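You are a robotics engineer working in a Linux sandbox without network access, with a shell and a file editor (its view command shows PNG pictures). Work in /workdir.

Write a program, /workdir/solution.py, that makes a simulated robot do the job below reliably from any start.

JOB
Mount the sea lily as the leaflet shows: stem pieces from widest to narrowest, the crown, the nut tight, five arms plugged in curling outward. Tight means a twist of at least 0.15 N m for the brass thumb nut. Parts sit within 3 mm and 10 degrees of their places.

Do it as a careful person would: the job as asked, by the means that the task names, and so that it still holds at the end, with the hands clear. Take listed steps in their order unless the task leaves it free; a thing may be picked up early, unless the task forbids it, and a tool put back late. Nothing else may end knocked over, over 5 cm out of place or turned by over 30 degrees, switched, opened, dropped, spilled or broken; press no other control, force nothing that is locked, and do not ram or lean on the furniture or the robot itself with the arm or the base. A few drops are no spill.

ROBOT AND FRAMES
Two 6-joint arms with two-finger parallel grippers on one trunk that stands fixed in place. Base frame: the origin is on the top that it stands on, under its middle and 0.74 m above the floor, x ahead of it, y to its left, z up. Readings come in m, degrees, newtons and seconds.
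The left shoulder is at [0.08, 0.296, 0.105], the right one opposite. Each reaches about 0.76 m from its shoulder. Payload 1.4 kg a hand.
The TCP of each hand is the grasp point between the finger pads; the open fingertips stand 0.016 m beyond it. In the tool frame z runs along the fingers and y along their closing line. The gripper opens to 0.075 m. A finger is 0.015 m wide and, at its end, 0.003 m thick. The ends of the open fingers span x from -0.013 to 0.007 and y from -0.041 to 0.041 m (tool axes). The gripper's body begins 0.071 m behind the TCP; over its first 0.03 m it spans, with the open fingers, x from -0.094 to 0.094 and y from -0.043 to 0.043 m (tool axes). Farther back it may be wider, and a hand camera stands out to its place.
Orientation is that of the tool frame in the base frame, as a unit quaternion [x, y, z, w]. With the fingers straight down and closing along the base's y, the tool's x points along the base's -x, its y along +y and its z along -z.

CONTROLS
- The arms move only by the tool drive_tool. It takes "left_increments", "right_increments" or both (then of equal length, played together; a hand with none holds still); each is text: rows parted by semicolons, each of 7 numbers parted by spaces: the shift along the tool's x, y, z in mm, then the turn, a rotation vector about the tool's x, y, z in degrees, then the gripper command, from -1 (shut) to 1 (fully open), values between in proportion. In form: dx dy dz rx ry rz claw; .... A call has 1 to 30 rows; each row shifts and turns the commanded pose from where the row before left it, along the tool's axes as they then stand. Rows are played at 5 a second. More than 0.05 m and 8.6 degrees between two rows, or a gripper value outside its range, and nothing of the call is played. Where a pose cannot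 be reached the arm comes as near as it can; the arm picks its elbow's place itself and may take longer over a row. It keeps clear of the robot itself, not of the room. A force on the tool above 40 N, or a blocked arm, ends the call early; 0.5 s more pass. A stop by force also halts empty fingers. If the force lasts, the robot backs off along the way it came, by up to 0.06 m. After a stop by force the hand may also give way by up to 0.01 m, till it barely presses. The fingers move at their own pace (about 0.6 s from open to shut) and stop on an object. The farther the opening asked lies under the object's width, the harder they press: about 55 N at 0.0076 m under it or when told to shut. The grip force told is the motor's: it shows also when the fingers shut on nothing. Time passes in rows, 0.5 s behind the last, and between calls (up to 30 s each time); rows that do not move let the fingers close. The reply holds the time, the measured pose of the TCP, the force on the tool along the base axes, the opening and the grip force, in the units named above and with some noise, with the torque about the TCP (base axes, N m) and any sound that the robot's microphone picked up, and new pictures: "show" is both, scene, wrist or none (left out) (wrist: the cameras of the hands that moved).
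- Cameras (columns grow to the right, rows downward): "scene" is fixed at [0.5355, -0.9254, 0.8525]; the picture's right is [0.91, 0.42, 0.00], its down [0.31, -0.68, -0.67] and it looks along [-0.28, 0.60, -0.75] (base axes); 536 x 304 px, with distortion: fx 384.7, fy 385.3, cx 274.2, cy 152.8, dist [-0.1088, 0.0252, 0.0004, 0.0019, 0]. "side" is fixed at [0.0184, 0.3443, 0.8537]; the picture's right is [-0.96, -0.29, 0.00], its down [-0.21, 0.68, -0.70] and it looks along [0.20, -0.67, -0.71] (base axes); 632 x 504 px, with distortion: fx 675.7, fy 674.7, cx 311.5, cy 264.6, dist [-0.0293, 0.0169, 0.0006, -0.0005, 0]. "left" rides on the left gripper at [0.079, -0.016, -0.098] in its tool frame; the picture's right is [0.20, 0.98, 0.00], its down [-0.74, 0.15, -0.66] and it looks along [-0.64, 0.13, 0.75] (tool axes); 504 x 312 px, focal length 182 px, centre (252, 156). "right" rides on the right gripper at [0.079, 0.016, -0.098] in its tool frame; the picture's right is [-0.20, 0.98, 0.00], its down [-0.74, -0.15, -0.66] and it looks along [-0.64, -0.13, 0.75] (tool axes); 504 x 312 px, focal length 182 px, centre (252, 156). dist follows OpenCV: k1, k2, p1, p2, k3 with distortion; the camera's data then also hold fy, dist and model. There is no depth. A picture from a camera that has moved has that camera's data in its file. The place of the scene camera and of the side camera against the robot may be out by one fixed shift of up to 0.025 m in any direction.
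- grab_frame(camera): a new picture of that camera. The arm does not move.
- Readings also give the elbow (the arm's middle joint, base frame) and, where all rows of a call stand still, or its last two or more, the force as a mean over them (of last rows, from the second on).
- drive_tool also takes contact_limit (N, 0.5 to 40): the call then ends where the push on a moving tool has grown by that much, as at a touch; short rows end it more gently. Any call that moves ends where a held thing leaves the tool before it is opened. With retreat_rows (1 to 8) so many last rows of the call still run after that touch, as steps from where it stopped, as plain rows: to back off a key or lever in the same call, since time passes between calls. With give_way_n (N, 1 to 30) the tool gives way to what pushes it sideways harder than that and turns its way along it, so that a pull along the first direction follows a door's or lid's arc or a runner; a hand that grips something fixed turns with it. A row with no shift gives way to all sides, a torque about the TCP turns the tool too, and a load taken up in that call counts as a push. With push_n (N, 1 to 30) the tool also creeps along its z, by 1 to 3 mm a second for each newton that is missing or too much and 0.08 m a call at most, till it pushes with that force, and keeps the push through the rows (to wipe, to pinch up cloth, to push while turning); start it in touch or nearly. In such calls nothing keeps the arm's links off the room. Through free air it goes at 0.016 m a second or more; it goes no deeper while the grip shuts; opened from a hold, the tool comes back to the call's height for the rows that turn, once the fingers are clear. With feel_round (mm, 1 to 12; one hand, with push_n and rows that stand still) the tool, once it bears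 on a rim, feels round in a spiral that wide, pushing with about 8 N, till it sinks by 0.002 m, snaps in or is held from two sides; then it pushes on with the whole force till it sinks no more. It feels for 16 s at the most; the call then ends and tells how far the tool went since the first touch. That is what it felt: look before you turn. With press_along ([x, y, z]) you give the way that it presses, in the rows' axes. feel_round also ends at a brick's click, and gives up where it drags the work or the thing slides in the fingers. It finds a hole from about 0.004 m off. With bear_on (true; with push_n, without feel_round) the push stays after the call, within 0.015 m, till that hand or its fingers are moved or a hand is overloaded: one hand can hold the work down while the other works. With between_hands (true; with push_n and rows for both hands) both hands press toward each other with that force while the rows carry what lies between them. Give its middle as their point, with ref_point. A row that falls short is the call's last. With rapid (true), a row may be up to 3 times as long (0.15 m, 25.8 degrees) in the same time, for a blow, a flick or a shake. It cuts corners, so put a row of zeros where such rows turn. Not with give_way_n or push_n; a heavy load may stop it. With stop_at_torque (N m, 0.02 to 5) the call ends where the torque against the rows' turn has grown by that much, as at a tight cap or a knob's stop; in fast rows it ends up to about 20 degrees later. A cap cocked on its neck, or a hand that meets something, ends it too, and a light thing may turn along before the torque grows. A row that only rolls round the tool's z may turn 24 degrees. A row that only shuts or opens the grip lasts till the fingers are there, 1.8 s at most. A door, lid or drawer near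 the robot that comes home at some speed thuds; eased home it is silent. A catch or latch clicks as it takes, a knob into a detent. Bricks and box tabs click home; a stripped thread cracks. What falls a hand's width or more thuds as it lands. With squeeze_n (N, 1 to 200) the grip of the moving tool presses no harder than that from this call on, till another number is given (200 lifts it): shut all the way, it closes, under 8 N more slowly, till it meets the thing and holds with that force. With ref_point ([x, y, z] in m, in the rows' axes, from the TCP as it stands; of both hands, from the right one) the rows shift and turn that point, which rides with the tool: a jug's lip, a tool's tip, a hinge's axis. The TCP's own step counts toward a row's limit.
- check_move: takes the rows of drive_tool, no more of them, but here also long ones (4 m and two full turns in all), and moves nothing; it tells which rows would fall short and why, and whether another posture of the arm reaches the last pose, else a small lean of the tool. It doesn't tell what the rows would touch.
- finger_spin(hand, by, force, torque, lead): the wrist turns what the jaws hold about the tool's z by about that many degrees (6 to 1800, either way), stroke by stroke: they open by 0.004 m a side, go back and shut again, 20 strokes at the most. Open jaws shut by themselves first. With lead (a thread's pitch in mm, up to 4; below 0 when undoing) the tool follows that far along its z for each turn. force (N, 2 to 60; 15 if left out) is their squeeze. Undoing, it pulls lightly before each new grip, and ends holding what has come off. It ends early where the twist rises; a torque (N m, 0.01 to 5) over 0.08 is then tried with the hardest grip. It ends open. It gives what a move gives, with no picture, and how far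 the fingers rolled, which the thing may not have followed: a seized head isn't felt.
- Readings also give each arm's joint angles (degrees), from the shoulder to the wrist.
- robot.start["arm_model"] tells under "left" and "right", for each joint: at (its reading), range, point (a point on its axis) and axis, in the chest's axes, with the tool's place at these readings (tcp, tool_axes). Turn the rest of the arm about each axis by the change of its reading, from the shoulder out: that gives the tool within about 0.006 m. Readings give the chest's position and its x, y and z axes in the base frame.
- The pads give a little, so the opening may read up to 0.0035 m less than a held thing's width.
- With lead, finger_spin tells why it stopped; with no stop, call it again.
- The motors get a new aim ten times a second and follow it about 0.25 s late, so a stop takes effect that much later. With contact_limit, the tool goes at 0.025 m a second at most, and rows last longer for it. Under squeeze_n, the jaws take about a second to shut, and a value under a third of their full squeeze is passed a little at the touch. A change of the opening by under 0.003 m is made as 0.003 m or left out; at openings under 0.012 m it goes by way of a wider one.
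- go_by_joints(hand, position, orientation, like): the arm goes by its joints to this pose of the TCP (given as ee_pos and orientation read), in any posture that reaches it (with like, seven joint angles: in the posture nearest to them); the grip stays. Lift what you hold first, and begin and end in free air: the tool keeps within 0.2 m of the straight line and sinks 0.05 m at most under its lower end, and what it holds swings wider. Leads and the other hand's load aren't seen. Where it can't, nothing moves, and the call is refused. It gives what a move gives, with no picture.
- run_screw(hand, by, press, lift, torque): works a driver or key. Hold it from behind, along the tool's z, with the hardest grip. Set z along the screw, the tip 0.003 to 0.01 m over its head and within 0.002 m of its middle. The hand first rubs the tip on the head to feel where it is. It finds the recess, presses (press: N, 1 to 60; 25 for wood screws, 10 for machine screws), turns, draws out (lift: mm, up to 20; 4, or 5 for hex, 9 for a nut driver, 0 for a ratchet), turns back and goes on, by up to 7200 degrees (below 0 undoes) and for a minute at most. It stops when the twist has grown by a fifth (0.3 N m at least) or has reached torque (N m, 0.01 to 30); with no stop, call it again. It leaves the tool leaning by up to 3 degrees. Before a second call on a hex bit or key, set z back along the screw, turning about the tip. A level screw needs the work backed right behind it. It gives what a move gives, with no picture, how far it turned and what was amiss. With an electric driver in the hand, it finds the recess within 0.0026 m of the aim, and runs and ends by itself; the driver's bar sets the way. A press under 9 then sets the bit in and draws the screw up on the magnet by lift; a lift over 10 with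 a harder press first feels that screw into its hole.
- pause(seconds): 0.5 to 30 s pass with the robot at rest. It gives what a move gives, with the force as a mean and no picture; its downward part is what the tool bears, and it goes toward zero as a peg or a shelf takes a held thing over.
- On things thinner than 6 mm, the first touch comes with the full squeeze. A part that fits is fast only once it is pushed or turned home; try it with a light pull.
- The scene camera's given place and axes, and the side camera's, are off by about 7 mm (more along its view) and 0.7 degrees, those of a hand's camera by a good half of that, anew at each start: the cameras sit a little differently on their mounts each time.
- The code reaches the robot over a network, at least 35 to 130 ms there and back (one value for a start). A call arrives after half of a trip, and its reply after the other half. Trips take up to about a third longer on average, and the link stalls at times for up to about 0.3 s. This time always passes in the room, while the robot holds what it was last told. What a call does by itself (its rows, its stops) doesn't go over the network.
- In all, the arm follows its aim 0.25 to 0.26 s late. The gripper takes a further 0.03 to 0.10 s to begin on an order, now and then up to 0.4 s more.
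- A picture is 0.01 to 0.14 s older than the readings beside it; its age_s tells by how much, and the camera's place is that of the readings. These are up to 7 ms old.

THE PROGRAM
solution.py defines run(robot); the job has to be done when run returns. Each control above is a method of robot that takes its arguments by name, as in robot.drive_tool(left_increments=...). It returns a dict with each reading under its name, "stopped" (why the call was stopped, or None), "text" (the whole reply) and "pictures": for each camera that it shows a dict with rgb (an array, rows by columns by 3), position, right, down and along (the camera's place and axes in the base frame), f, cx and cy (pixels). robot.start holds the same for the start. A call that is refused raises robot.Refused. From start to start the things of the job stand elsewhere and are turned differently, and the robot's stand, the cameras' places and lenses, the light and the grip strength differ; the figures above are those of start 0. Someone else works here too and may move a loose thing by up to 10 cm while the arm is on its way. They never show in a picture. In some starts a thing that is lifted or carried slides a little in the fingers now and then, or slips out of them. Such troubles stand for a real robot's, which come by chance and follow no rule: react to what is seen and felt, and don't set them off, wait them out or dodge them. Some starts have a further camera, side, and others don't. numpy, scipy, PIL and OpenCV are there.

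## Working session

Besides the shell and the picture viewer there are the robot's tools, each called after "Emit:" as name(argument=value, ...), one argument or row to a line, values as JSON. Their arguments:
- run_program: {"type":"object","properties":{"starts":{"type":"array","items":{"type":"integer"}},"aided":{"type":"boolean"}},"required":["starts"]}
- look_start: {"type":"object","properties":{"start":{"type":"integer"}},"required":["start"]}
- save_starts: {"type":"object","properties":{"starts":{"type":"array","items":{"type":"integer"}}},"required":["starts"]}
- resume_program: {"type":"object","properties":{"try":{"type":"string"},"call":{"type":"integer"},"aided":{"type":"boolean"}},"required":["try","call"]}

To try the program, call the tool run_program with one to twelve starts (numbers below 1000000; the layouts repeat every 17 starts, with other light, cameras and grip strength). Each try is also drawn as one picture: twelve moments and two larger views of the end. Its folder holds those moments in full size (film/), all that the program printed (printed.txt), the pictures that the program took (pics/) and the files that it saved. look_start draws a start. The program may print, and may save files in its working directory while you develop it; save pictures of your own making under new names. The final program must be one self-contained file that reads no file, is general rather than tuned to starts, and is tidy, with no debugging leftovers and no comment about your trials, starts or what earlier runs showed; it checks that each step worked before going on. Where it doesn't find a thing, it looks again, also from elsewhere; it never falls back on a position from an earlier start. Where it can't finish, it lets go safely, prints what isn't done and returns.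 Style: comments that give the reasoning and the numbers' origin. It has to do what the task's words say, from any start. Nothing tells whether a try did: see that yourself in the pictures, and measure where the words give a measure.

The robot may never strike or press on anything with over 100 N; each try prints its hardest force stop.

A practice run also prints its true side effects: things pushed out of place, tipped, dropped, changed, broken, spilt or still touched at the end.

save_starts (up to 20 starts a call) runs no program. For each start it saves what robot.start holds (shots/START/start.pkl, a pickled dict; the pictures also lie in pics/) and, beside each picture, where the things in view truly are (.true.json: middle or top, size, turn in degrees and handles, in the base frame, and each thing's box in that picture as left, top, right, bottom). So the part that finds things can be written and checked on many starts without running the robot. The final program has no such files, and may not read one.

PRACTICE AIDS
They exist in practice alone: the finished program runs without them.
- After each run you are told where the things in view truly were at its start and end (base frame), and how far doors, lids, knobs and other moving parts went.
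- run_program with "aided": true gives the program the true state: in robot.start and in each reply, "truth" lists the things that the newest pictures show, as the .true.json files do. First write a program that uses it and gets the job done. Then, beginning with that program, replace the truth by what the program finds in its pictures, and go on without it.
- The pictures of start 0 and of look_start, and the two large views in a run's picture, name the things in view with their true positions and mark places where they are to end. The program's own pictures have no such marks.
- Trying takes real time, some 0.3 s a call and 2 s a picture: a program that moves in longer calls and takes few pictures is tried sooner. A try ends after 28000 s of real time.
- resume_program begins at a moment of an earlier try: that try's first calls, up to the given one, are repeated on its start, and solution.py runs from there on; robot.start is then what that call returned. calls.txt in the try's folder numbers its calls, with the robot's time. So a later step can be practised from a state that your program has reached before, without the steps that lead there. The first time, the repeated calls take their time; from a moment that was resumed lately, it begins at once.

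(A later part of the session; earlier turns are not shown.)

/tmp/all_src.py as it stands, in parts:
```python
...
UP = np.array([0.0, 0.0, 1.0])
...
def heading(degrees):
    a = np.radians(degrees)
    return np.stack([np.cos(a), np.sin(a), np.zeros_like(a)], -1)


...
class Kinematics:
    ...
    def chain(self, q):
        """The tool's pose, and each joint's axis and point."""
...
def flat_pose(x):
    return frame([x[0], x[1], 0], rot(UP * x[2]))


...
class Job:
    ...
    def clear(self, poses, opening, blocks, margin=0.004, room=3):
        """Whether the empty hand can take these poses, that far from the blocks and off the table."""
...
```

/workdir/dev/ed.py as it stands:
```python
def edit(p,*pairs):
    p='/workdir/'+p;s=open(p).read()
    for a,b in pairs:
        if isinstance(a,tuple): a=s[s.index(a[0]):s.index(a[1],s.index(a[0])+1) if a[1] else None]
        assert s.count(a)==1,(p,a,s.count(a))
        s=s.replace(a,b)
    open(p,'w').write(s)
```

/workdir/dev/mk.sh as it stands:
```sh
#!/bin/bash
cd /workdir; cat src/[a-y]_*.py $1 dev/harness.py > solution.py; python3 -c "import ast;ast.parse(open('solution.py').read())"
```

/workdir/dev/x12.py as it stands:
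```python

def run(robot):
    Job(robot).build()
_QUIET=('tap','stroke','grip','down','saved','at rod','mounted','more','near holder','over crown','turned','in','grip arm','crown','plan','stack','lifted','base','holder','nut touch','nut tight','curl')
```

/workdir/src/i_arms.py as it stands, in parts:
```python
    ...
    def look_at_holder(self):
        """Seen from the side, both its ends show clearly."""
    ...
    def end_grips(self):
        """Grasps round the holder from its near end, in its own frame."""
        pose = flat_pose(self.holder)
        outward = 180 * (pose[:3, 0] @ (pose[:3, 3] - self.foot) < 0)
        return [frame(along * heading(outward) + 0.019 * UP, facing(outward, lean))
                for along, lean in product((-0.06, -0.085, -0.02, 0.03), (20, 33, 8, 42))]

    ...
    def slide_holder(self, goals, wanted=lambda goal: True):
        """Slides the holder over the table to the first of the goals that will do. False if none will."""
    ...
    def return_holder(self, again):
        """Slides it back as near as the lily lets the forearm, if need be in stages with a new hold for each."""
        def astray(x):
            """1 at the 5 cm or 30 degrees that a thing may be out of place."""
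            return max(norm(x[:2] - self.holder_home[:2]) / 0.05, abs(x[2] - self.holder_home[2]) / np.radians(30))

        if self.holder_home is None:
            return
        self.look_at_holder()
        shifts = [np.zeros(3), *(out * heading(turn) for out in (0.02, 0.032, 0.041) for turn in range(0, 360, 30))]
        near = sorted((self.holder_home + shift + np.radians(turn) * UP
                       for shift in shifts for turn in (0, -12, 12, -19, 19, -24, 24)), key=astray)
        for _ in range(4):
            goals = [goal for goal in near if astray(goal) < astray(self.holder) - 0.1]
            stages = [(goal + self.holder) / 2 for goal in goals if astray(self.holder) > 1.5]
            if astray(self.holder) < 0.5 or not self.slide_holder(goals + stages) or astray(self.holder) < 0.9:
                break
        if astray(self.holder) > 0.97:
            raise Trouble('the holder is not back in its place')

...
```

```bash
cd /workdir && cat > /tmp/e.py <<'E'
exec(open('dev/ed.py').read())
edit('src/i_arms.py',
(('        if self.holder_home is None:\n            return\n','        if astray(self.holder) > 0.9'),'''        def one_hold_serves(*places):
            return any(self.clear([flat_pose(x) @ grip for x in places], 0.075, blocks, 0.008) for grip in self.end_grips())

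        if self.holder_home is None:
            return
        self.look_at_holder()
        blocks = self.blocks(but=['holder'])
        shifts = [np.zeros(3), *(out * heading(turn) for out in (0.02, 0.032, 0.041) for turn in range(0, 360, 30))]
        near = sorted((self.holder_home + shift + np.radians(turn) * UP
                       for shift in shifts for turn in (0, -12, 12, -19, 19, -24, 24)), key=astray)
        for _ in range(4):
            goals = [goal for goal in near if astray(goal) < astray(self.holder) - 0.1]
            halves = ((np.r_[(goal + self.holder)[:2] / 2, goal[2]], goal) for goal in goals if astray(self.holder) > 1.2)
            stages = (half for half, goal in halves if one_hold_serves(goal, half))
            if astray(self.holder) < 0.5 or not self.slide_holder(chain(goals, stages)) or astray(self.holder) < 0.9:
                break
'''))
E
python3 /tmp/e.py; python3 /tmp/b.py > /tmp/o0 & python3 /tmp/b.py 2 > /tmp/o1; wait; cat /tmp/o0 | sed 's/array//g' | grep 'start5\|start14'; cat /tmp/o1 | sed 's/array//g' | grep '\*\*\*'; dev/mk.sh dev/x12.py
```

```text
022_start5  [13.9s] (([-0.18, -0.08, -0.87]), 0.02, 42) 42 42 42 42 47  [12.8s] (([0.09, 0.03, 1.2 ]), 0.075, 20)  [5.0s] (([0.08, 0.04, 0.  ]), 0.075, 42)
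030_start14  [5.9s] (([-0.08, -0.06, -1.05]), 0.02, 42) 42 42 42 42 42  [4.2s] (([0.08, 0.03, 1.26]), 0.075, 33)
[0. 0. 0.] [-0.04 -0.08  0.  ]030_start15 42 42  [14.0s] (([-0.16, -0.08, -0.17]), 0.02, 42) 42 42 42  [23.9s] None *** the holder is not back in its place
```

Emit:
run_program(
  starts=[0,5,14,16,10,3],
  aided=true,
)

```text
start 0: the program ran to its end; ended at 1393 s after 582 calls; force stops 0; side effects: none; picture: runs/032_start0/film.png
truly, at the start (base frame, m): sea lily base middle [0.33, -0.26, 0.088], turned -54.0 degrees; widest stem piece middle [0.163, -0.26, 0.01], turned -56.0 degrees; wide stem piece middle [0.236, -0.085, 0.01], turned -50.0 degrees; middling stem piece middle [0.102, -0.186, 0.01], turned -78.0 degrees; narrow stem piece middle [0.153, -0.389, 0.01], turned -59.0 degrees; narrowest stem piece middle [0.283, -0.115, 0.01], turned -17.0 degrees; sea lily crown middle [0.317, -0.536, 0.015], turned -9.0 degrees; feathery arm middle [0.468, -0.415, 0.056], turned 67.0 degrees; feathery arm middle [0.5, -0.428, 0.056], turned 67.0 degrees; feathery arm middle [0.531, -0.442, 0.056], turned 67.0 degrees; feathery arm middle [0.562, -0.455, 0.056], turned 67.0 degrees; feathery arm middle [0.594, -0.468, 0.056], turned 67.0 degrees; brass thumb nut middle [0.239, -0.422, 0.006], turned -122.0 degrees; arm holder middle [0.524, -0.459, 0.011], turned -23.0 degrees
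truly, at the end (base frame, m): sea lily base middle [0.333, -0.253, 0.088], turned -47.0 degrees; widest stem piece middle [0.332, -0.255, 0.046], turned -14.0 degrees; wide stem piece middle [0.332, -0.256, 0.066], turned -97.0 degrees; middling stem piece middle [0.332, -0.255, 0.086], turned -94.0 degrees; narrow stem piece middle [0.331, -0.255, 0.106], turned 40.0 degrees; narrowest stem piece middle [0.331, -0.255, 0.126], turned -43.0 degrees; sea lily crown middle [0.331, -0.255, 0.151], turned 21.0 degrees; feathery arm middle [0.371, -0.253, 0.201], turned 3.0 degrees; feathery arm middle [0.342, -0.217, 0.201], turned 75.0 degrees; feathery arm middle [0.297, -0.234, 0.201], turned 147.0 degrees; feathery arm middle [0.301, -0.281, 0.201], turned -141.0 degrees; feathery arm middle [0.345, -0.292, 0.201], turned -69.0 degrees; brass thumb nut middle [0.332, -0.255, 0.172], turned -96.0 degrees; arm holder middle [0.524, -0.457, 0.011], turned -23.0 degrees
[341 812]    >> drive_tool {'stop_at_torque': 0.2} stopped in row 10 (right hand): the torque grew by the amount asked
[350 826] drag [ 0.52 -0.45 -0.4 ] [ 0.5  -0.43 -0.75] 0.02 42
[358 842] dragged 0.0056 [ 0.4 -0.4 -0.3]
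[545 1296] regrip 0 0.0056
[554 1320] regrip 0 0.0056
[565 1346] regrip 0 0.0056
[571 1367] drag [ 0.5  -0.43 -0.81] [ 0.52 -0.45 -0.4 ] 0.075 20
[578 1384] dragged 0.0598 [ 2.6 -0.1 -1.2]
[582 1392] DONE 7.045 -7.548

start 5: the program ran to its end; ended at 2323 s after 1116 calls; force stops 0; side effects: none; picture: runs/032_start5/film.png
truly, at the start (base frame, m): sea lily base middle [0.382, -0.355, 0.088], turned -72.0 degrees; widest stem piece middle [0.161, -0.348, 0.01], turned -59.0 degrees; wide stem piece middle [0.333, -0.191, 0.01], turned -69.0 degrees; middling stem piece middle [0.18, -0.156, 0.01], turned -27.0 degrees; narrow stem piece middle [0.268, -0.468, 0.01], turned -43.0 degrees; narrowest stem piece middle [0.215, -0.282, 0.01], turned -56.0 degrees; sea lily crown middle [0.463, -0.537, 0.015], turned -73.0 degrees; feathery arm middle [0.591, -0.446, 0.056], turned 75.0 degrees; feathery arm middle [0.624, -0.455, 0.056], turned 75.0 degrees; feathery arm middle [0.657, -0.464, 0.056], turned 75.0 degrees; feathery arm middle [0.69, -0.472, 0.056], turned 75.0 degrees; feathery arm middle [0.723, -0.481, 0.056], turned 75.0 degrees; brass thumb nut middle [0.308, -0.514, 0.006], turned -106.0 degrees; clamp thumb nut middle [-0.113, 0.17, 0.007], turned -135.0 degrees
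truly, at the end (base frame, m): sea lily base middle [0.467, -0.376, 0.088], turned 75.0 degrees; widest stem piece middle [0.47, -0.376, 0.046], turned 73.0 degrees; wide stem piece middle [0.47, -0.376, 0.066], turned 47.0 degrees; middling stem piece middle [0.471, -0.376, 0.086], turned 77.0 degrees; narrow stem piece middle [0.47, -0.376, 0.106], turned 131.0 degrees; narrowest stem piece middle [0.47, -0.376, 0.126], turned 77.0 degrees; sea lily crown middle [0.47, -0.376, 0.151], turned 119.0 degrees; feathery arm middle [0.43, -0.371, 0.201], turned 173.0 degrees; feathery arm middle [0.401, -0.308, 0.017], turned 4.0 degrees; feathery arm middle [0.452, -0.412, 0.201], turned -115.0 degrees; feathery arm middle [0.498, -0.405, 0.201], turned -44.0 degrees; feathery arm middle [0.39, -0.326, 0.029], turned 32.0 degrees; brass thumb nut middle [0.47, -0.376, 0.172], turned 38.0 degrees; arm holder middle [0.453, -0.608, 0.011], turned -73.0 degrees; clamp thumb nut middle [-0.113, 0.17, 0.007], turned -135.0 degrees
[59 103] base moved [ 0.09 -0.02 -0.03]
[59 103] TROUBLE found no clear way for the arm
[60 104]    >> drive_tool {} OOR: row 3 (row 3: joint 4 at its end (1 is at the shoulder); short by 0.004 m and 1.0 degrees)
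[444 856] TROUBLE the narrowest stem piece does not go on the rod
[445 857]    >> drive_tool {} OOR: row 4 (row 4: joint 4 at its end (1 is at the shoulder); short by 0.011 m and 1.0 degrees)
[715 1451]    >> drive_tool {'stop_at_torque': 0.2} stopped in row 2 (right hand): the torque grew by the amount asked
[718 1454]    >> drive_tool {} OOR: row 1 (row 1: the arm can't take that pose from this posture; short by 0.0 m and 3.0 degrees)
[723 1468] drag [ 0.65 -0.48 -0.26] [ 0.55 -0.6  -0.96] 0.02 42
[730 1497] dragged 0.0055 [ 5.8 -5.2  2.2]
[764 1576] drag [ 0.56 -0.61 -0.92] [ 0.46 -0.61 -1.27] 0.075 33
[770 1597] dragged 0.0597 [ 2.2  1.3 -0.2]
[1004 2051] TROUBLE an arm does not go into its socket
[1106 2290] TROUBLE an arm does not sit in its socket
 (most recent call last): | File "solution.py", line 1971, in run | File "solution.py", line 1940, in run | File "solution.py", line 1927, in build | File "solution.py", line 1932, in finish | File "solution.py", line 1910, in attempt | File "solution.py", line 1868, in plug_arm | File "solution.py", line 1689, in next_arm | File "solution.py", line 1684, in nearest_hole | ValueError: min() iterable argument is empty

start 14: the program ran to its end; ended at 1645 s after 741 calls; force stops 0; side effects: none; picture: runs/032_start14/film.png
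truly, at the start (base frame, m): sea lily base middle [0.421, -0.342, 0.088], turned -31.0 degrees; widest stem piece middle [0.227, -0.468, 0.01], turned -45.0 degrees; wide stem piece middle [0.324, -0.246, 0.01], turned -55.0 degrees; middling stem piece middle [0.202, -0.137, 0.01], turned -71.0 degrees; narrow stem piece middle [0.197, -0.361, 0.01], turned -21.0 degrees; narrowest stem piece middle [0.311, -0.392, 0.01], turned -59.0 degrees; sea lily crown middle [0.401, -0.531, 0.015], turned -83.0 degrees; feathery arm middle [0.526, -0.439, 0.056], turned 77.0 degrees; feathery arm middle [0.559, -0.447, 0.056], turned 77.0 degrees; feathery arm middle [0.593, -0.455, 0.056], turned 77.0 degrees; feathery arm middle [0.626, -0.463, 0.056], turned 77.0 degrees; feathery arm middle [0.659, -0.47, 0.056], turned 77.0 degrees; brass thumb nut middle [0.309, -0.458, 0.006], turned -145.0 degrees; arm holder middle [0.588, -0.473, 0.011], turned -13.0 degrees
truly, at the end (base frame, m): sea lily base middle [0.414, -0.348, 0.088], turned 43.0 degrees; widest stem piece middle [0.416, -0.35, 0.046], turned 67.0 degrees; wide stem piece middle [0.416, -0.351, 0.066], turned -45.0 degrees; middling stem piece middle [0.416, -0.351, 0.086], turned -53.0 degrees; narrow stem piece middle [0.416, -0.35, 0.106], turned 106.0 degrees; narrowest stem piece middle [0.416, -0.35, 0.126], turned 27.0 degrees; sea lily crown middle [0.416, -0.35, 0.151], turned 51.0 degrees; feathery arm middle [0.405, -0.311, 0.201], turned 105.0 degrees; feathery arm middle [0.376, -0.348, 0.201], turned 177.0 degrees; feathery arm middle [0.402, -0.387, 0.201], turned -111.0 degrees; feathery arm middle [0.447, -0.375, 0.201], turned -39.0 degrees; feathery arm middle [0.328, -0.492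, 0.004], turned -70.0 degrees; brass thumb nut middle [0.416, -0.35, 0.172], turned -68.0 degrees; arm holder middle [0.51, -0.522, 0.011], turned -71.0 degrees; sea lily leaflet middle [0.564, -0.172, 0.133], turned -44.0 degrees
[261 538] TROUBLE the wide stem piece does not go on the rod
[563 1220]    >> drive_tool {'stop_at_torque': 0.2} stopped in row 16 (right hand): the torque grew by the amount asked
[571 1234] drag [ 0.59 -0.47 -0.22] [ 0.51 -0.53 -1.27] 0.02 42
[580 1257] dragged 0.0061 [-0.8  0.9  0. ]
[731 1608] TROUBLE found no clear way for the arm
 (most recent call last): | File "solution.py", line 1971, in run | File "solution.py", line 1940, in run | File "solution.py", line 1927, in build | File "solution.py", line 1932, in finish | File "solution.py", line 1910, in attempt | File "solution.py", line 1868, in plug_arm | File "solution.py", line 1689, in next_arm | File "solution.py", line 1684, in nearest_hole | ValueError: min() iterable argument is empty

start 16: the program ran to its end; ended at 1178 s after 555 calls; force stops 0; side effects: none; picture: runs/032_start16/film.png
truly, at the start (base frame, m): sea lily base middle [0.338, -0.31, 0.088], turned -39.0 degrees; widest stem piece middle [0.133, -0.359, 0.01], turned -73.0 degrees; wide stem piece middle [0.147, -0.102, 0.01], turned -48.0 degrees; middling stem piece middle [0.234, -0.23, 0.01], turned -38.0 degrees; narrow stem piece middle [0.166, -0.418, 0.01], turned -20.0 degrees; narrowest stem piece middle [0.245, -0.182, 0.01], turned -19.0 degrees; sea lily crown middle [0.372, -0.511, 0.015], turned -29.0 degrees; feathery arm middle [0.467, -0.41, 0.056], turned 42.0 degrees; feathery arm middle [0.489, -0.435, 0.056], turned 42.0 degrees; feathery arm middle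 [0.512, -0.46, 0.056], turned 42.0 degrees; feathery arm middle [0.535, -0.485, 0.056], turned 42.0 degrees; feathery arm middle [0.558, -0.511, 0.056], turned 42.0 degrees; brass thumb nut middle [0.258, -0.377, 0.006], turned -134.0 degrees; sea lily leaflet middle [0.483, -0.043, 0.133], turned -47.0 degrees; arm holder middle [0.499, -0.473, 0.011], turned -48.0 degrees
truly, at the end (base frame, m): sea lily base middle [0.334, -0.317, 0.088], turned 129.0 degrees; widest stem piece middle [0.336, -0.315, 0.046], turned 117.0 degrees; wide stem piece middle [0.335, -0.315, 0.066], turned 47.0 degrees; middling stem piece middle [0.335, -0.315, 0.086], turned 123.0 degrees; narrow stem piece middle [0.335, -0.314, 0.106], turned -144.0 degrees; narrowest stem piece middle [0.335, -0.315, 0.126], turned 111.0 degrees; sea lily crown middle [0.335, -0.315, 0.151], turned -161.0 degrees; feathery arm middle [0.295, -0.316, 0.201], turned -179.0 degrees; feathery arm middle [0.324, -0.353, 0.201], turned -107.0 degrees; feathery arm middle [0.367, -0.337, 0.201], turned -37.0 degrees; feathery arm middle [0.523, -0.425, 0.022], turned 112.0 degrees; feathery arm middle [0.554, -0.506, 0.056], turned 43.0 degrees; brass thumb nut middle [0.335, -0.315, 0.172], turned 45.0 degrees; arm holder middle [0.495, -0.47, 0.011], turned -47.0 degrees; sea lily leaflet middle [0.483, -0.043, 0.133], turned -47.0 degrees
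[415 825]    >> drive_tool {'stop_at_torque': 0.2} stopped in row 13 (right hand): the torque grew by the amount asked
[516 1059] TROUBLE the holder came up with the arm
[528 1095] TROUBLE the fingers did not get the arm
[542 1137] TROUBLE the fingers did not get the arm
[552 1171] TROUBLE the fingers did not get the arm
Traceback (most recent call last): | File "solution.py", line 1971, in run | File "solution.py", line 1940, in run | File "solution.py", line 1927, in build | File "solution.py", line 1932, in finish | File "solution.py", line 1910, in attempt | File "solution.py", line 1873, in plug_arm | File "solution.py", line 1711, in take_arm | <run_path>.Trouble: the fingers did not get the arm

start 10: the program ran to its end; ended at 1229 s after 549 calls; force stops 0; side effects: none; picture: runs/032_start10/film.png
truly, at the start (base frame, m): sea lily base middle [0.34, -0.251, 0.088], turned -64.0 degrees; widest stem piece middle [0.134, -0.262, 0.01], turned -58.0 degrees; wide stem piece middle [0.237, -0.131, 0.01], turned -50.0 degrees; middling stem piece middle [0.149, -0.046, 0.01], turned -9.0 degrees; narrow stem piece middle [0.241, -0.407, 0.01], turned -66.0 degrees; narrowest stem piece middle [0.181, -0.19, 0.01], turned -67.0 degrees; sea lily crown middle [0.376, -0.489, 0.015], turned -53.0 degrees; feathery arm middle [0.567, -0.356, 0.056], turned 17.0 degrees; feathery arm middle [0.577, -0.389, 0.056], turned 17.0 degrees; feathery arm middle [0.587, -0.421, 0.056], turned 17.0 degrees; feathery arm middle [0.597, -0.454, 0.056], turned 17.0 degrees; feathery arm middle [0.607, -0.486, 0.056], turned 17.0 degrees; brass thumb nut middle [0.317, -0.4, 0.006], turned -115.0 degrees; arm holder middle [0.569, -0.427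, 0.011], turned -73.0 degrees
truly, at the end (base frame, m): sea lily base middle [0.337, -0.247, 0.088], turned -55.0 degrees; widest stem piece middle [0.335, -0.249, 0.046], turned -60.0 degrees; wide stem piece middle [0.335, -0.249, 0.066], turned -81.0 degrees; middling stem piece middle [0.335, -0.248, 0.086], turned -65.0 degrees; narrow stem piece middle [0.335, -0.249, 0.106], turned -18.0 degrees; narrowest stem piece middle [0.335, -0.249, 0.126], turned -79.0 degrees; sea lily crown middle [0.334, -0.249, 0.151], turned -2.0 degrees; feathery arm middle [0.359, -0.218, 0.201], turned 51.0 degrees; feathery arm middle [0.311, -0.217, 0.201], turned 124.0 degrees; feathery arm middle [0.296, -0.261, 0.201], turned -164.0 degrees; feathery arm middle [0.333, -0.289, 0.201], turned -92.0 degrees; feathery arm middle [0.372, -0.263, 0.201], turned -20.0 degrees; brass thumb nut middle [0.335, -0.249, 0.172], turned -81.0 degrees; arm holder middle [0.567, -0.427, 0.011], turned -73.0 degrees
[370 801]    >> drive_tool {'stop_at_torque': 0.2} stopped in row 6 (right hand): the torque grew by the amount asked
[472 1024]    >> drive_tool {} OOR: row 1 (row 1: the arm can't take that pose from this posture; short by 0.0 m and 3.0 degrees)
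[503 1102]    >> drive_tool {} OOR: row 1 (row 1: the arm can't take that pose from this posture; short by 0.0 m and 3.0 degrees)
[544 1212] regrip 0 0.0056
[549 1229] DONE 9.114 -19.61

start 3: the program ran to its end; ended at 2136 s after 973 calls; force stops 0; side effects: none; picture: runs/032_start3/film.png
truly, at the start (base frame, m): sea lily base middle [0.368, -0.284, 0.088], turned -60.0 degrees; widest stem piece middle [0.199, -0.253, 0.01], turned -48.0 degrees; wide stem piece middle [0.266, -0.081, 0.01], turned -29.0 degrees; middling stem piece middle [0.118, -0.127, 0.01], turned -41.0 degrees; narrow stem piece middle [0.211, -0.32, 0.01], turned -9.0 degrees; narrowest stem piece middle [0.244, -0.147, 0.01], turned -44.0 degrees; sea lily crown middle [0.34, -0.496, 0.015], turned -49.0 degrees; feathery arm middle [0.508, -0.415, 0.056], turned 54.0 degrees; feathery arm middle [0.535, -0.435, 0.056], turned 54.0 degrees; feathery arm middle [0.563, -0.456, 0.056], turned 54.0 degrees; feathery arm middle [0.59, -0.476, 0.056], turned 54.0 degrees; feathery arm middle [0.617, -0.496, 0.056], turned 54.0 degrees; brass thumb nut middle [0.261, -0.358, 0.006], turned -150.0 degrees; sea lily leaflet middle [0.511, -0.045, 0.133], turned -40.0 degrees; arm holder middle [0.552, -0.47, 0.011], turned -36.0 degrees
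truly, at the end (base frame, m): sea lily base middle [0.407, -0.33, 0.088], turned 31.0 degrees; widest stem piece middle [0.408, -0.333, 0.046], turned 40.0 degrees; wide stem piece middle [0.408, -0.333, 0.066], turned 11.0 degrees; middling stem piece middle [0.408, -0.332, 0.086], turned -11.0 degrees; narrow stem piece middle [0.409, -0.332, 0.106], turned 101.0 degrees; narrowest stem piece middle [0.409, -0.333, 0.126], turned -4.0 degrees; sea lily crown middle [0.408, -0.332, 0.151], turned 95.0 degrees; feathery arm middle [0.316, -0.422, 0.004], turned -60.0 degrees; feathery arm middle [0.416, -0.294, 0.201], turned 77.0 degrees; feathery arm middle [0.375, -0.312, 0.201], turned 147.0 degrees; feathery arm middle [0.378, -0.359, 0.201], turned -139.0 degrees; feathery arm middle [0.547, -0.6, 0.056], turned 25.0 degrees; brass thumb nut middle [0.408, -0.333, 0.172], turned -74.0 degrees; arm holder middle [0.503, -0.547, 0.011], turned -65.0 degrees; sea lily leaflet middle [0.511, -0.045, 0.133], turned -40.0 degrees
[22 69]    >> drive_tool {} OOR: row 1 (row 1: the arm would meet the robot's body; short by 0.004 m and 1.0 degrees)
[25 78] base moved [ 0.04 -0.06 -0.03]
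[347 781]    >> drive_tool {'stop_at_torque': 0.2} stopped in row 3 (right hand): the torque grew by the amount asked
[587 1236] TROUBLE an arm does not go into its socket
[629 1324] drag [ 0.55 -0.47 -0.64] [ 0.51 -0.55 -1.16] 0.02 42
[638 1348] dragged 0.0056 [ 1.2 -1.9  1. ]
[883 1841] regrip 4 0.0056
[889 1861] TROUBLE found no clear way for the arm
[898 1894] regrip 0 0.0056
[903 1913] TROUBLE found no clear way for the arm
[913 1947] regrip 1 0.0056
[923 1975] regrip 4 0.0059
[935 2004] regrip 0 0.0059
[943 2030] regrip 1 0.0056
[951 2058] regrip 4 0.0056
[956 2076] TROUBLE found no clear way for the arm
[966 2112] regrip 0 0.0056
[971 2131] TROUBLE found no clear way for the arm
most recent call last): | File "solution.py", line 1971, in run | File "solution.py", line 1940, in run | File "solution.py", line 1927, in build | File "solution.py", line 1932, in finish | File "solution.py", line 1910, in attempt | File "solution.py", line 1872, in plug_arm | File "solution.py", line 1826, in turn_crown | File "solution.py", line 1044, in travel | <run_path>.Trouble: found no clear way for the arm
```

```bash
cd /workdir && cat dev/taps.py; python3 dev/taps.py 032_start0 032_start5 032_start14 032_start16 032_start10 032_start3 2>&1 | cut -c1-260
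```

```text
import re,sys,numpy as np
for run in sys.argv[1:]:
    print(run,end=': ');n=0;last=None;name=''
    for l in open(f'/workdir/runs/{run}/more.txt'):
        w=l.split()
        if len(w)>1 and w[1]=='tap':
            n+=1;last=l;continue
        if n:
            v=re.findall(r'\[([^\]]*)\]',last)[2].split()
            print('%s %d (%.1f %.1f)'%(name,n,float(v[0]),float(v[1])),end=' | ');n=0
        if len(w)>2 and w[1]=='grip': name=w[2][:7]
    print()
032_start0: widest 5 (0.6 0.2) | wide 16 (0.9 -0.5) | middlin 5 (-0.0 -0.0) | narrow 5 (0.2 -0.1) | narrowe 12 (-0.3 0.4) | crown 5 (0.0 0.5) | nut 2 (-0.4 -0.2) | arm 2 (0.1 -0.9) | arm 2 (0.3 -0.3) | arm 2 (0.7 -0.5) | arm 4 (1.2 -0.4) | arm 11 (0.2 -2.1) | 
032_start5: widest 8 (-1.0 0.3) | wide 13 (-0.1 0.3) | middlin 5 (-0.2 -0.3) | narrow 23 (-0.2 -0.1) | narrowe 70 (3.6 0.4) | narrowe 8 (-0.1 0.8) | crown 6 (-0.0 -0.2) | nut 1 (-0.2 0.0) | arm 2 (0.9 -0.3) | arm 70 (-1.6 -1.1) | arm 2 (1.4 0.3) | arm 2 (1.1 1
032_start14: widest 8 (-1.8 -0.5) | wide 70 (-3.1 -2.0) | wide 6 (-0.5 -0.3) | middlin 5 (-0.2 0.1) | narrow 5 (0.2 -0.4) | narrowe 6 (-0.2 0.1) | crown 5 (0.4 0.1) | nut 2 (0.2 -0.3) | arm 5 (1.5 0.1) | arm 3 (1.3 0.5) | arm 3 (1.1 0.7) | arm 3 (1.1 1.1) | 
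032_start16: widest 6 (1.3 -0.3) | wide 8 (0.8 0.2) | middlin 5 (0.2 -0.9) | narrow 5 (-0.2 0.2) | narrowe 7 (0.7 0.9) | crown 19 (0.0 0.0) | nut 1 (-0.2 0.2) | arm 2 (-0.5 0.3) | arm 2 (-0.6 -0.3) | arm 2 (0.3 -0.1) | 
032_start10: widest 10 (2.0 1.1) | wide 17 (-0.2 -0.1) | middlin 5 (0.4 -0.2) | narrow 5 (-0.0 -0.5) | narrowe 5 (-0.1 0.0) | crown 7 (-0.4 0.2) | nut 2 (0.0 -0.1) | arm 2 (0.6 -0.2) | arm 3 (0.0 -1.1) | arm 2 (0.8 0.1) | arm 3 (-0.4 -0.1) | arm 2 (0.3 -0.5) |
032_start3: widest 5 (-0.3 -1.2) | wide 5 (0.4 -0.2) | middlin 9 (-0.6 -0.4) | narrow 5 (0.2 0.6) | narrowe 7 (0.4 -0.3) | crown 6 (0.2 0.1) | nut 2 (-0.0 0.2) | arm 70 (-3.2 -4.2) | arm 3 (1.6 -0.8) | arm 28 (2.7 -0.2) | arm 36 (3.8 0.1) | 
```

```bash
cd /workdir && awk -F'[][]' '$2>=150 && $2<=290' runs/032_start14/more.txt | cut -c1-140 | awk 'NR%2==0' | head -60
```

```text
[154]    tap 0 [3.74 1.28] aim -11.8 [ 3.89  0.68 -8.09] [1.2 0.3 0.4]
[160]    tap 0 [ 2.54 -1.92] aim -11.8 [ 1.67 -0.21 -8.17] [-0.4  0.2 -0.9]
[166]    tap 0 [-1.66 -0.12] aim -11.6 [-1.33  0.77 -6.72] [-4.8  1.  -3.5]
[172]    tap 0 [ 1.74 -2.52] aim -11.4 [ 2.07 -1.84 -6.52] [7.3 0.3 4.2]
[178]    tap 0 [0.54 4.48] aim -11.1 [ 0.12  4.96 -6.7 ] [ 2.  -0.3  1.4]
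[184]    tap 0 [4.14 2.08] aim -10.8 [ 4.21  1.72 -6.93] [ 0.4 -0.9  0.9]
[190]    tap 0 [2.54 3.88] aim -10.1 [ 3.32  3.98 -6.43] [ 1.2 -0.3  0.1]
[196]    tap 0 [-2.26  3.08] aim -9.9 [-2.29  2.5  -5.21] [-1.6 -0.5 -1.6]
[202]    tap 0 [ 3.54 -1.92] aim -8.8 [ 3.36 -2.16 -4.98] [-1.9  0.4 -2.2]
[208]    tap 0 [ 0.94 -2.92] aim -8.2 [ 1.18 -2.54 -5.14] [-1.2  0.2 -0.2]
[214]    tap 0 [-2.86  0.88] aim -9.0 [-3.32  1.75 -3.96] [ 1.  -0.1  0. ]
[220]    tap 0 [-1.86 -2.32] aim -7.4 [-1.22 -2.2  -3.88] [ 2.3 -0.4  2.2]
[226]    tap 0 [4.54 3.08] aim -8.2 [ 5.52  2.73 -5.26] [ 1.3 -0.8  1.4]
[232]    tap 0 [-1.46 -0.52] aim -9.9 [-0.84 -0.01 -6.09] [1.  1.5 1.1]
[238]    tap 0 [2.74 1.48] aim -9.7 [ 2.69  2.79 -6.47] [ 0.9 -0.8  0.5]
[244]    tap 0 [2.34 4.88] aim -11.1 [ 1.98  4.93 -7.31] [-4.3  1.1 -3.9]
[250]    tap 0 [ 0.14 -0.92] aim -12.4 [-0.39 -1.57 -8.7 ] [-8.2  2.3 -6.3]
[256]    tap 0 [-3.06  3.48] aim -12.0 [-3.3   3.62 -8.3 ] [-1.4  0.6 -1.4]
[261] saved trouble262
[271] plan wide stem piece [ 304.96 -257.06   10.  ] 0.0 18.0 None
[277] at rod 0.0294 [-0.25 -0.07 -3.77]
[282]    tap 0 [0. 0.] aim -12.0 [  0.27  -0.07 -12.33] [ 1.4  1.2 -0.1]
[284]    tap 0 [0. 0.] aim -24.0 [ -0.15   1.1  -21.7 ] [ 0.8 -0.8  1.5]
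[288]    tap 0 [-0.62  0.21] aim -29.9 [ -0.46  -0.27 -28.57] [-5.   1.  -3.4]
```

```bash
cd /workdir && awk -F'[][]' '$2>=50 && $2<=135' runs/032_start14/more.txt | cut -c1-100 | head -40; echo; grep -n -A22 'grip narrowest' runs/032_start5/more.txt | cut -d- -f2- | cut -c1-100| head -24; ls runs/032_start14/img_* | sed 's/.*img_//;s/_right.png//' | sort -n | head -32 | tr '\n' ' '
```

```text
[51] grip wide stem piece True 0.0294 53.6 [ 1.41 -0.29  7.74]
[53] at rod 0.0291 [-0.4  -0.43 -4.6 ]
[58]    tap 0 [0. 0.] aim -6.0 [ 0.13 -1.11 -4.57] [-2.5  0.8 -2.2]
[59]    tap 0 [0. 0.] aim -12.0 [-0.64 -0.09 -9.4 ] [-2.5 -0.1 -1.7]
[62]    tap 0 [0.4 0. ] aim -13.4 [  0.44   0.83 -11.12] [-7.6 -0.2 -5.7]
[63]    tap 0 [0.44 0.83] aim -16.1 [  0.74   0.88 -14.1 ] [-3.  -0.1 -2.3]
[64]    tap 0 [0.74 0.88] aim -19.1 [  0.5    0.78 -15.18] [-0.3 -1.  -0.5]
[67]    tap 0 [1.14 1.08] aim -19.2 [ 0.98  0.9  -9.61] [-4.9  0.1 -2. ]
[70]    tap 0 [0.34 1.68] aim -13.6 [ 0.01  2.57 -9.46] [1.6 0.7 1.4]
[73]    tap 0 [ 0.74 -0.12] aim -13.5 [ 0.12  0.32 -9.88] [-0.6  0.3 -0.8]
[76]    tap 0 [1.74 0.48] aim -13.9 [ 2.42  0.9  -9.52] [-0.5  0.7  0.8]
[79]    tap 0 [1.14 1.88] aim -13.5 [ 0.67  2.88 -9.5 ] [-5.5  0.5 -3.7]
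[82]    tap 0 [-0.46  1.28] aim -13.5 [-0.62  2.51 -9.43] [-1.2  1.  -0.8]
[85]    tap 0 [ 1.34 -0.12] aim -13.4 [  0.21   1.54 -11.24] [-5.6 -0.3 -5.3]
[88]    tap 0 [1.54 1.68] aim -15.2 [  0.48   0.77 -11.85] [-1.7  0.1 -1. ]
[91]    tap 0 [ 1.14 -0.52] aim -15.8 [ -0.2    0.59 -12.12] [-0.8  0.5 -0.1]
[94]    tap 0 [1.74 1.88] aim -16.1 [ 1.48  2.51 -9.4 ] [-4.3  0.3 -2.7]
[97]    tap 0 [ 1.74 -0.12] aim -13.4 [ 2.97 -0.8  -9.34] [-0.1  0.   0.6]
[100]    tap 0 [ 0.14 -0.72] aim -13.3 [  0.64  -0.55 -11.21] [2.5 0.2 1.9]
[103]    tap 0 [-1.26  0.88] aim -15.2 [-1.26  1.28 -9.63] [1.2 0.1 3.1]
[106]    tap 0 [-0.86 -0.32] aim -13.6 [ 0.32  0.61 -9.48] [ 0.  -0.3 -1.3]
[109]    tap 0 [1.74 1.28] aim -13.5 [ 1.37  1.23 -9.37] [-3.2  0.9 -3.6]
[112]    tap 0 [ 1.94 -0.12] aim -13.4 [ 1.8   1.06 -9.63] [1.9 0.  1. ]
[115]    tap 0 [-0.66 -0.72] aim -13.6 [-0.73 -0.6  -9.2 ] [-1.4  0.7 -1.4]
[118]    tap 0 [ 1.54 -1.32] aim -13.2 [ 1.26 -1.37 -9.51] [1.5 0.9 1. ]
[121]    tap 0 [2.74 2.08] aim -13.5 [ 3.09  3.   -9.39] [2.9 0.6 0.8]
[124]    tap 0 [3.34 0.68] aim -13.4 [ 2.88  2.2  -9.62] [-3.4 -0.7 -2.1]
[127]    tap 0 [-1.66  0.28] aim -13.6 [-2.7  -0.25 -9.29] [0.3 0.  0.7]
[130]    tap 0 [ 2.14 -0.12] aim -13.3 [ 1.81 -0.76 -9.47] [ 1.6 -0.4  0.4]
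[133]    tap 0 [-0.06 -1.72] aim -13.5 [ 0.74 -1.66 -9.32] [ 0.4 -0.2 -0.3]

0.39  6.87]
[244] at rod 0.0168 [ 0.64 -0.36 -2.75]
[247]    tap 0 [0. 0.] aim -6.0 [-0.2   0.56 -6.52] [-8.4  1.2 -7.4]
[248]    tap 0 [0. 0.] aim -12.0 [ 1.15 -0.02 -9.69] [-2.4 -0.3 -1.4]
[251]    tap 0 [-0.2  0. ] aim -13.7 [ -0.33   0.24 -10.87] [ 8.6 -2.1  6. ]
[254]    tap 0 [ 0.  -0.6] aim -14.9 [ -0.34  -0.31 -14.05] [-8.7  1.4 -4.9]
[255]    tap 0 [-0.34 -0.31] aim -19.1 [ -0.71  -0.82 -17.34] [-11.1   2.4  -7.1]
[256]    tap 0 [-0.71 -0.82] aim -22.3 [ -0.64  -0.84 -21.98] [-3.2  0.9 -2.8]
[257]    tap 0 [-0.64 -0.84] aim -27.0 [ -0.07  -1.04 -21.83] [ 5.7 -1.3  3.2]
[260]    tap 0 [-1.04 -0.84] aim -25.8 [ -0.68  -1.02 -24.58] [ 0.9 -0.6  1.2]
[261]    tap 0 [-0.68 -1.02] aim -29.6 [ -0.61  -0.89 -28.14] [-0.1  0.8 -2. ]
[262]    tap 0 [-0.61 -0.89] aim -31.0 [ -0.49  -0.4  -27.95] [-2.3  0.4 -0.6]
[265]    tap 0 [-0.61 -1.29] aim -31.0 [ -0.26  -1.11 -22.34] [-8.4  2.2 -3.9]
[268]    tap 0 [-1.41 -0.89] aim -26.3 [ -0.99  -2.   -22.07] [2.6 0.1 1.8]
[271]    tap 0 [-1.41 -0.49] aim -26.1 [ -1.13  -0.86 -21.26] [-1.5  0.  -2. ]
[274]    tap 0 [ 0.59 -0.69] aim -25.3 [ -0.35  -0.69 -23.04] [-2.2  0.2 -1.4]
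[277]    tap 0 [ 0.39 -1.89] aim -27.0 [ -0.12  -1.22 -22.04] [-2.1 -0.3 -0.7]
[280]    tap 0 [-0.81  0.51] aim -26.0 [ -0.49  -0.37 -22.33] [ 0.2 -0.3  0.9]
[283]    tap 0 [-2.01 -1.49] aim -26.3 [ -0.36  -0.79 -22.08] [ 1.4 -0.1  1.6]
[286]    tap 0 [-1.81  0.11] aim -26.1 [ -1.04  -0.68 -22.11] [-1.7 -0.4 -1.8]
[289]    tap 0 [0.59 0.31] aim -26.1 [ -0.51  -0.48 -23.72] [-2.  -0.1 -1.7]
[292]    tap 0 [-0.01 -2.49] aim -27.7 [ -0.16  -1.82 -22.02] [0.  0.5 0.7]
[295]    tap 0 [ 1.19 -0.89] aim -26.0 [  0.83  -0.66 -20.23] [3.  0.1 2.9]
-
1 2 3 4 5 6 7 8 9 10 11 12 13 14 15 17 21 23 45 47 51 53 269 270 272 275 277 292 294 298 300 313 
```

```bash
cd /workdir && grep -v ' tap\|stroke\|more\|saved' runs/032_start3/more.txt | awk -F'[][]' '$2>=348 && $2<=900' | cut -c1-170; awk -F'[][]' '$2>=370 && $2<=430' runs/032_start3/more.txt | grep tap | cut -c1-100
```

```text
[350] nut tight 2193.009063546101 0.42500000000000004
[353] base [ 0.15 -0.38 -0.5 ] [([0.407, -0.341, 0.088], -62.0, 0)]
[354] crown [0, 1, 2, 3, 4] [-0.47  0.94] 60.433271936597684 None 0.8 [([0.404, -0.343, 0.151], 6.0, 0)]
[355] holder [ 4.04 -2.79 -2.34]
[355] curl 0.8433808 -0.16906144
[356] near holder [-1.65  2.13  3.14]
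[362] grip arm 0 42 0.0056 [31.38 -0.43 30.2 ]
[364] lifted [-0.77  1.24  0.43] [([0.552, -0.471, 0.011], -36.0, 0)]
[373] over crown 0.0056 -5.021842824203873 slid -1.6363752321907066
[595] base [-0.16 -0.2  -0.04] [([0.407, -0.341, 0.088], -62.0, 0)]
[596] crown [0, 1, 2, 3] [-0.39  0.51] 59.942645599847445 -0.4906263367502363 1.0 [([0.404, -0.343, 0.151], 6.0, 0)]
[597] holder [ 2.36 -2.76 -2.94]
[598] near holder [-3.91  3.72  2.06]
[602] grip arm 1 42 0.0056 [37.1   0.74 34.33]
[604] lifted [-1.04  0.85  6.21] [([0.551, -0.471, 0.011], -36.0, 0)]
[614] over crown 0.0056 -5.276751688371405 slid -1.8902197071082316
[623] in [  2.04  -0.53 -12.04] [-2.  -0.2  0.2]
[625] turned -40 -36.607899858054594 [-2.1 -2.1 -1.1] [0.04, -0.1, 0.81]
[628] base [ -4.61  -0.06 -28.88] [([0.402, -0.343, 0.088], -91.0, 0)]
[629] crown [0, 1, 2, 3] [0.01 1.55] 31.041449254138577 -0.2932964876542714 0.9375 [([0.4, -0.343, 0.151], -23.0, 0)]
[641] holder [-6.46 -1.37 29.  ]
[642] near holder [0.42 0.46 1.32]
[645] grip arm 2 42 0.0056 [30.9  -1.79 28.38]
[647] lifted [  1.28   1.27 -13.25] [([0.504, -0.548, 0.011], -65.0, 0)]
[657] over crown 0.0056 35.96672284383661 slid -2.1257318019976825
[740] in [  3.08   0.01 -12.04] [0.8 0.  3.6]
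[742] turned -84 -81.2112158186558 [-7.9 -4.4 -4.8] [-0.05, -0.26, 0.85]
[745] base [ -0.52  -1.55 -72.32] [([0.4, -0.347, 0.088], -163.0, 0)]
[746] crown [1, 2, 3] [-0.42  0.31] -41.899001202236924 0.2707653622802978 1.0 [([0.399, -0.345, 0.151], -96.0, 0)]
[748] near holder [ -0.46   1.89 -12.16]
[751] grip arm 3 42 0.0056 [30.28 -1.17 28.86]
[753] lifted [  0.02   1.49 -12.58] [([0.503, -0.547, 0.011], -65.0, 0)]
[764] over crown 0.0056 34.89305307868315 slid -2.332128892557156
[871] in [  4.1    0.08 -12.1 ] [-0.7  0.1  1.2]
[873] turned -84 -81.00282161980437 [-2.5 -1.7 -2.5] [-0.18, -0.26, 0.69]
[876] base [ 1.59 -0.31 -2.2 ] [([0.397, -0.343, 0.088], 124.0, 0)]
[877] crown [3] [-1.87  3.87] -114.35439235179327 0.5474304702480193 1.0 [([0.399, -0.342, 0.151], -169.0, 0)]
[878] crown [3] [-1.93  3.78] -114.48115969968354 0.42066312235773246 1.0 [([0.399, -0.342, 0.151], -169.0, 0)]
[879] crown [2, 3] [-1.59  3.56] -114.6432433948426 0.258579427198684 1.0 [([0.399, -0.342, 0.151], -169.0, 0)]
[884] turned -40 -36.77989796057676 [-4.3 -2.9 -0.3] [0.16, -0.15, 0.85]
[888] base [ -0.07  10.98 -99.5 ] [([0.398, -0.335, 0.088], 95.0, 0)]
[889] crown [3] [-0.49 -0.75] -143.16889858216453 0.5128222004535246 1.0 [([0.4, -0.335, 0.151], 162.0, 0)]
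[892] base [-0.13  0.26  0.16] [([0.398, -0.335, 0.088], 95.0, 0)]
[893] crown [3] [-0.32 -0.83] -143.6439201363259 -0.47502155416137765 1.0 [([0.4, -0.335, 0.151], 162.0, 0)]
[894] holder [-2.88  2.44 -2.64]
[899] turned -80 -75.88984143367747 [-2.3 -0.2  0. ] [-0.01, -0.23, 0.73]
[378]    tap 0 [0. 0.] aim -6.0 [ 1.4  -0.03 -3.  ] [0.7 0.2 0.6]
[381]    tap 0 [0. 0.] aim -7.0 [ 1.23 -0.1  -2.82] [0.5 0.  1.3]
[384]    tap 0 [-0.2  0. ] aim -6.8 [ 0.32 -1.13 -2.92] [-0.9  0.6 -0.8]
[387]    tap 0 [-0.2  0.2] aim -6.9 [ 0.39  0.91 -3.16] [-6.3  0.2 -5. ]
[390]    tap 0 [-0.6 -0.2] aim -7.2 [-0.29 -1.1  -2.91] [-1.1  0.2 -0.9]
[393]    tap 0 [-0.8  0.4] aim -6.9 [ 0.44  0.46 -3.18] [-0.6  0.5  0.1]
[396]    tap 0 [-1.  0.] aim -7.2 [-0.6  -0.89 -3.17] [-2.2 -0.4 -0.8]
[399]    tap 0 [-0.8  1. ] aim -7.2 [-0.04  0.03 -2.99] [-0.3  0.   1.3]
[402]    tap 0 [-0.6  1.4] aim -7.0 [-0.05  0.71 -3.36] [-1.3 -0.2 -0.9]
[405]    tap 0 [-1.6  0. ] aim -7.4 [-0.74  0.46 -3.21] [-2.2  0.1 -2. ]
[408]    tap 0 [ 1.2 -1.2] aim -7.2 [ 1.89 -1.85 -3.14] [-0.8  0.1 -0.3]
[411]    tap 0 [1.4 1.4] aim -7.1 [ 1.96  1.26 -3.07] [-0.6 -0.7 -0.8]
[414]    tap 0 [-1.6 -0.8] aim -7.1 [-0.96 -0.69 -3.25] [-0.5 -0.6  1.4]
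[417]    tap 0 [0.2 2. ] aim -7.3 [ 0.94  1.6  -3.15] [ 1.6 -0.5  1.5]
[420]    tap 0 [-1.8  1. ] aim -7.1 [-1.58  1.94 -3.  ] [-0.1  0.2  0.4]
[423]    tap 0 [ 0.  -2.2] aim -7.0 [ 0.29 -1.82 -3.09] [-1.2  0.  -1.1]
[426]    tap 0 [-2.2  0. ] aim -7.1 [-1.6   0.78 -3.14] [-1.   1.3 -1.3]
[429]    tap 0 [-1.4 -1.8] aim -7.1 [-1.59 -2.15 -3.13] [ 0.1  0.1 -0.2]
```

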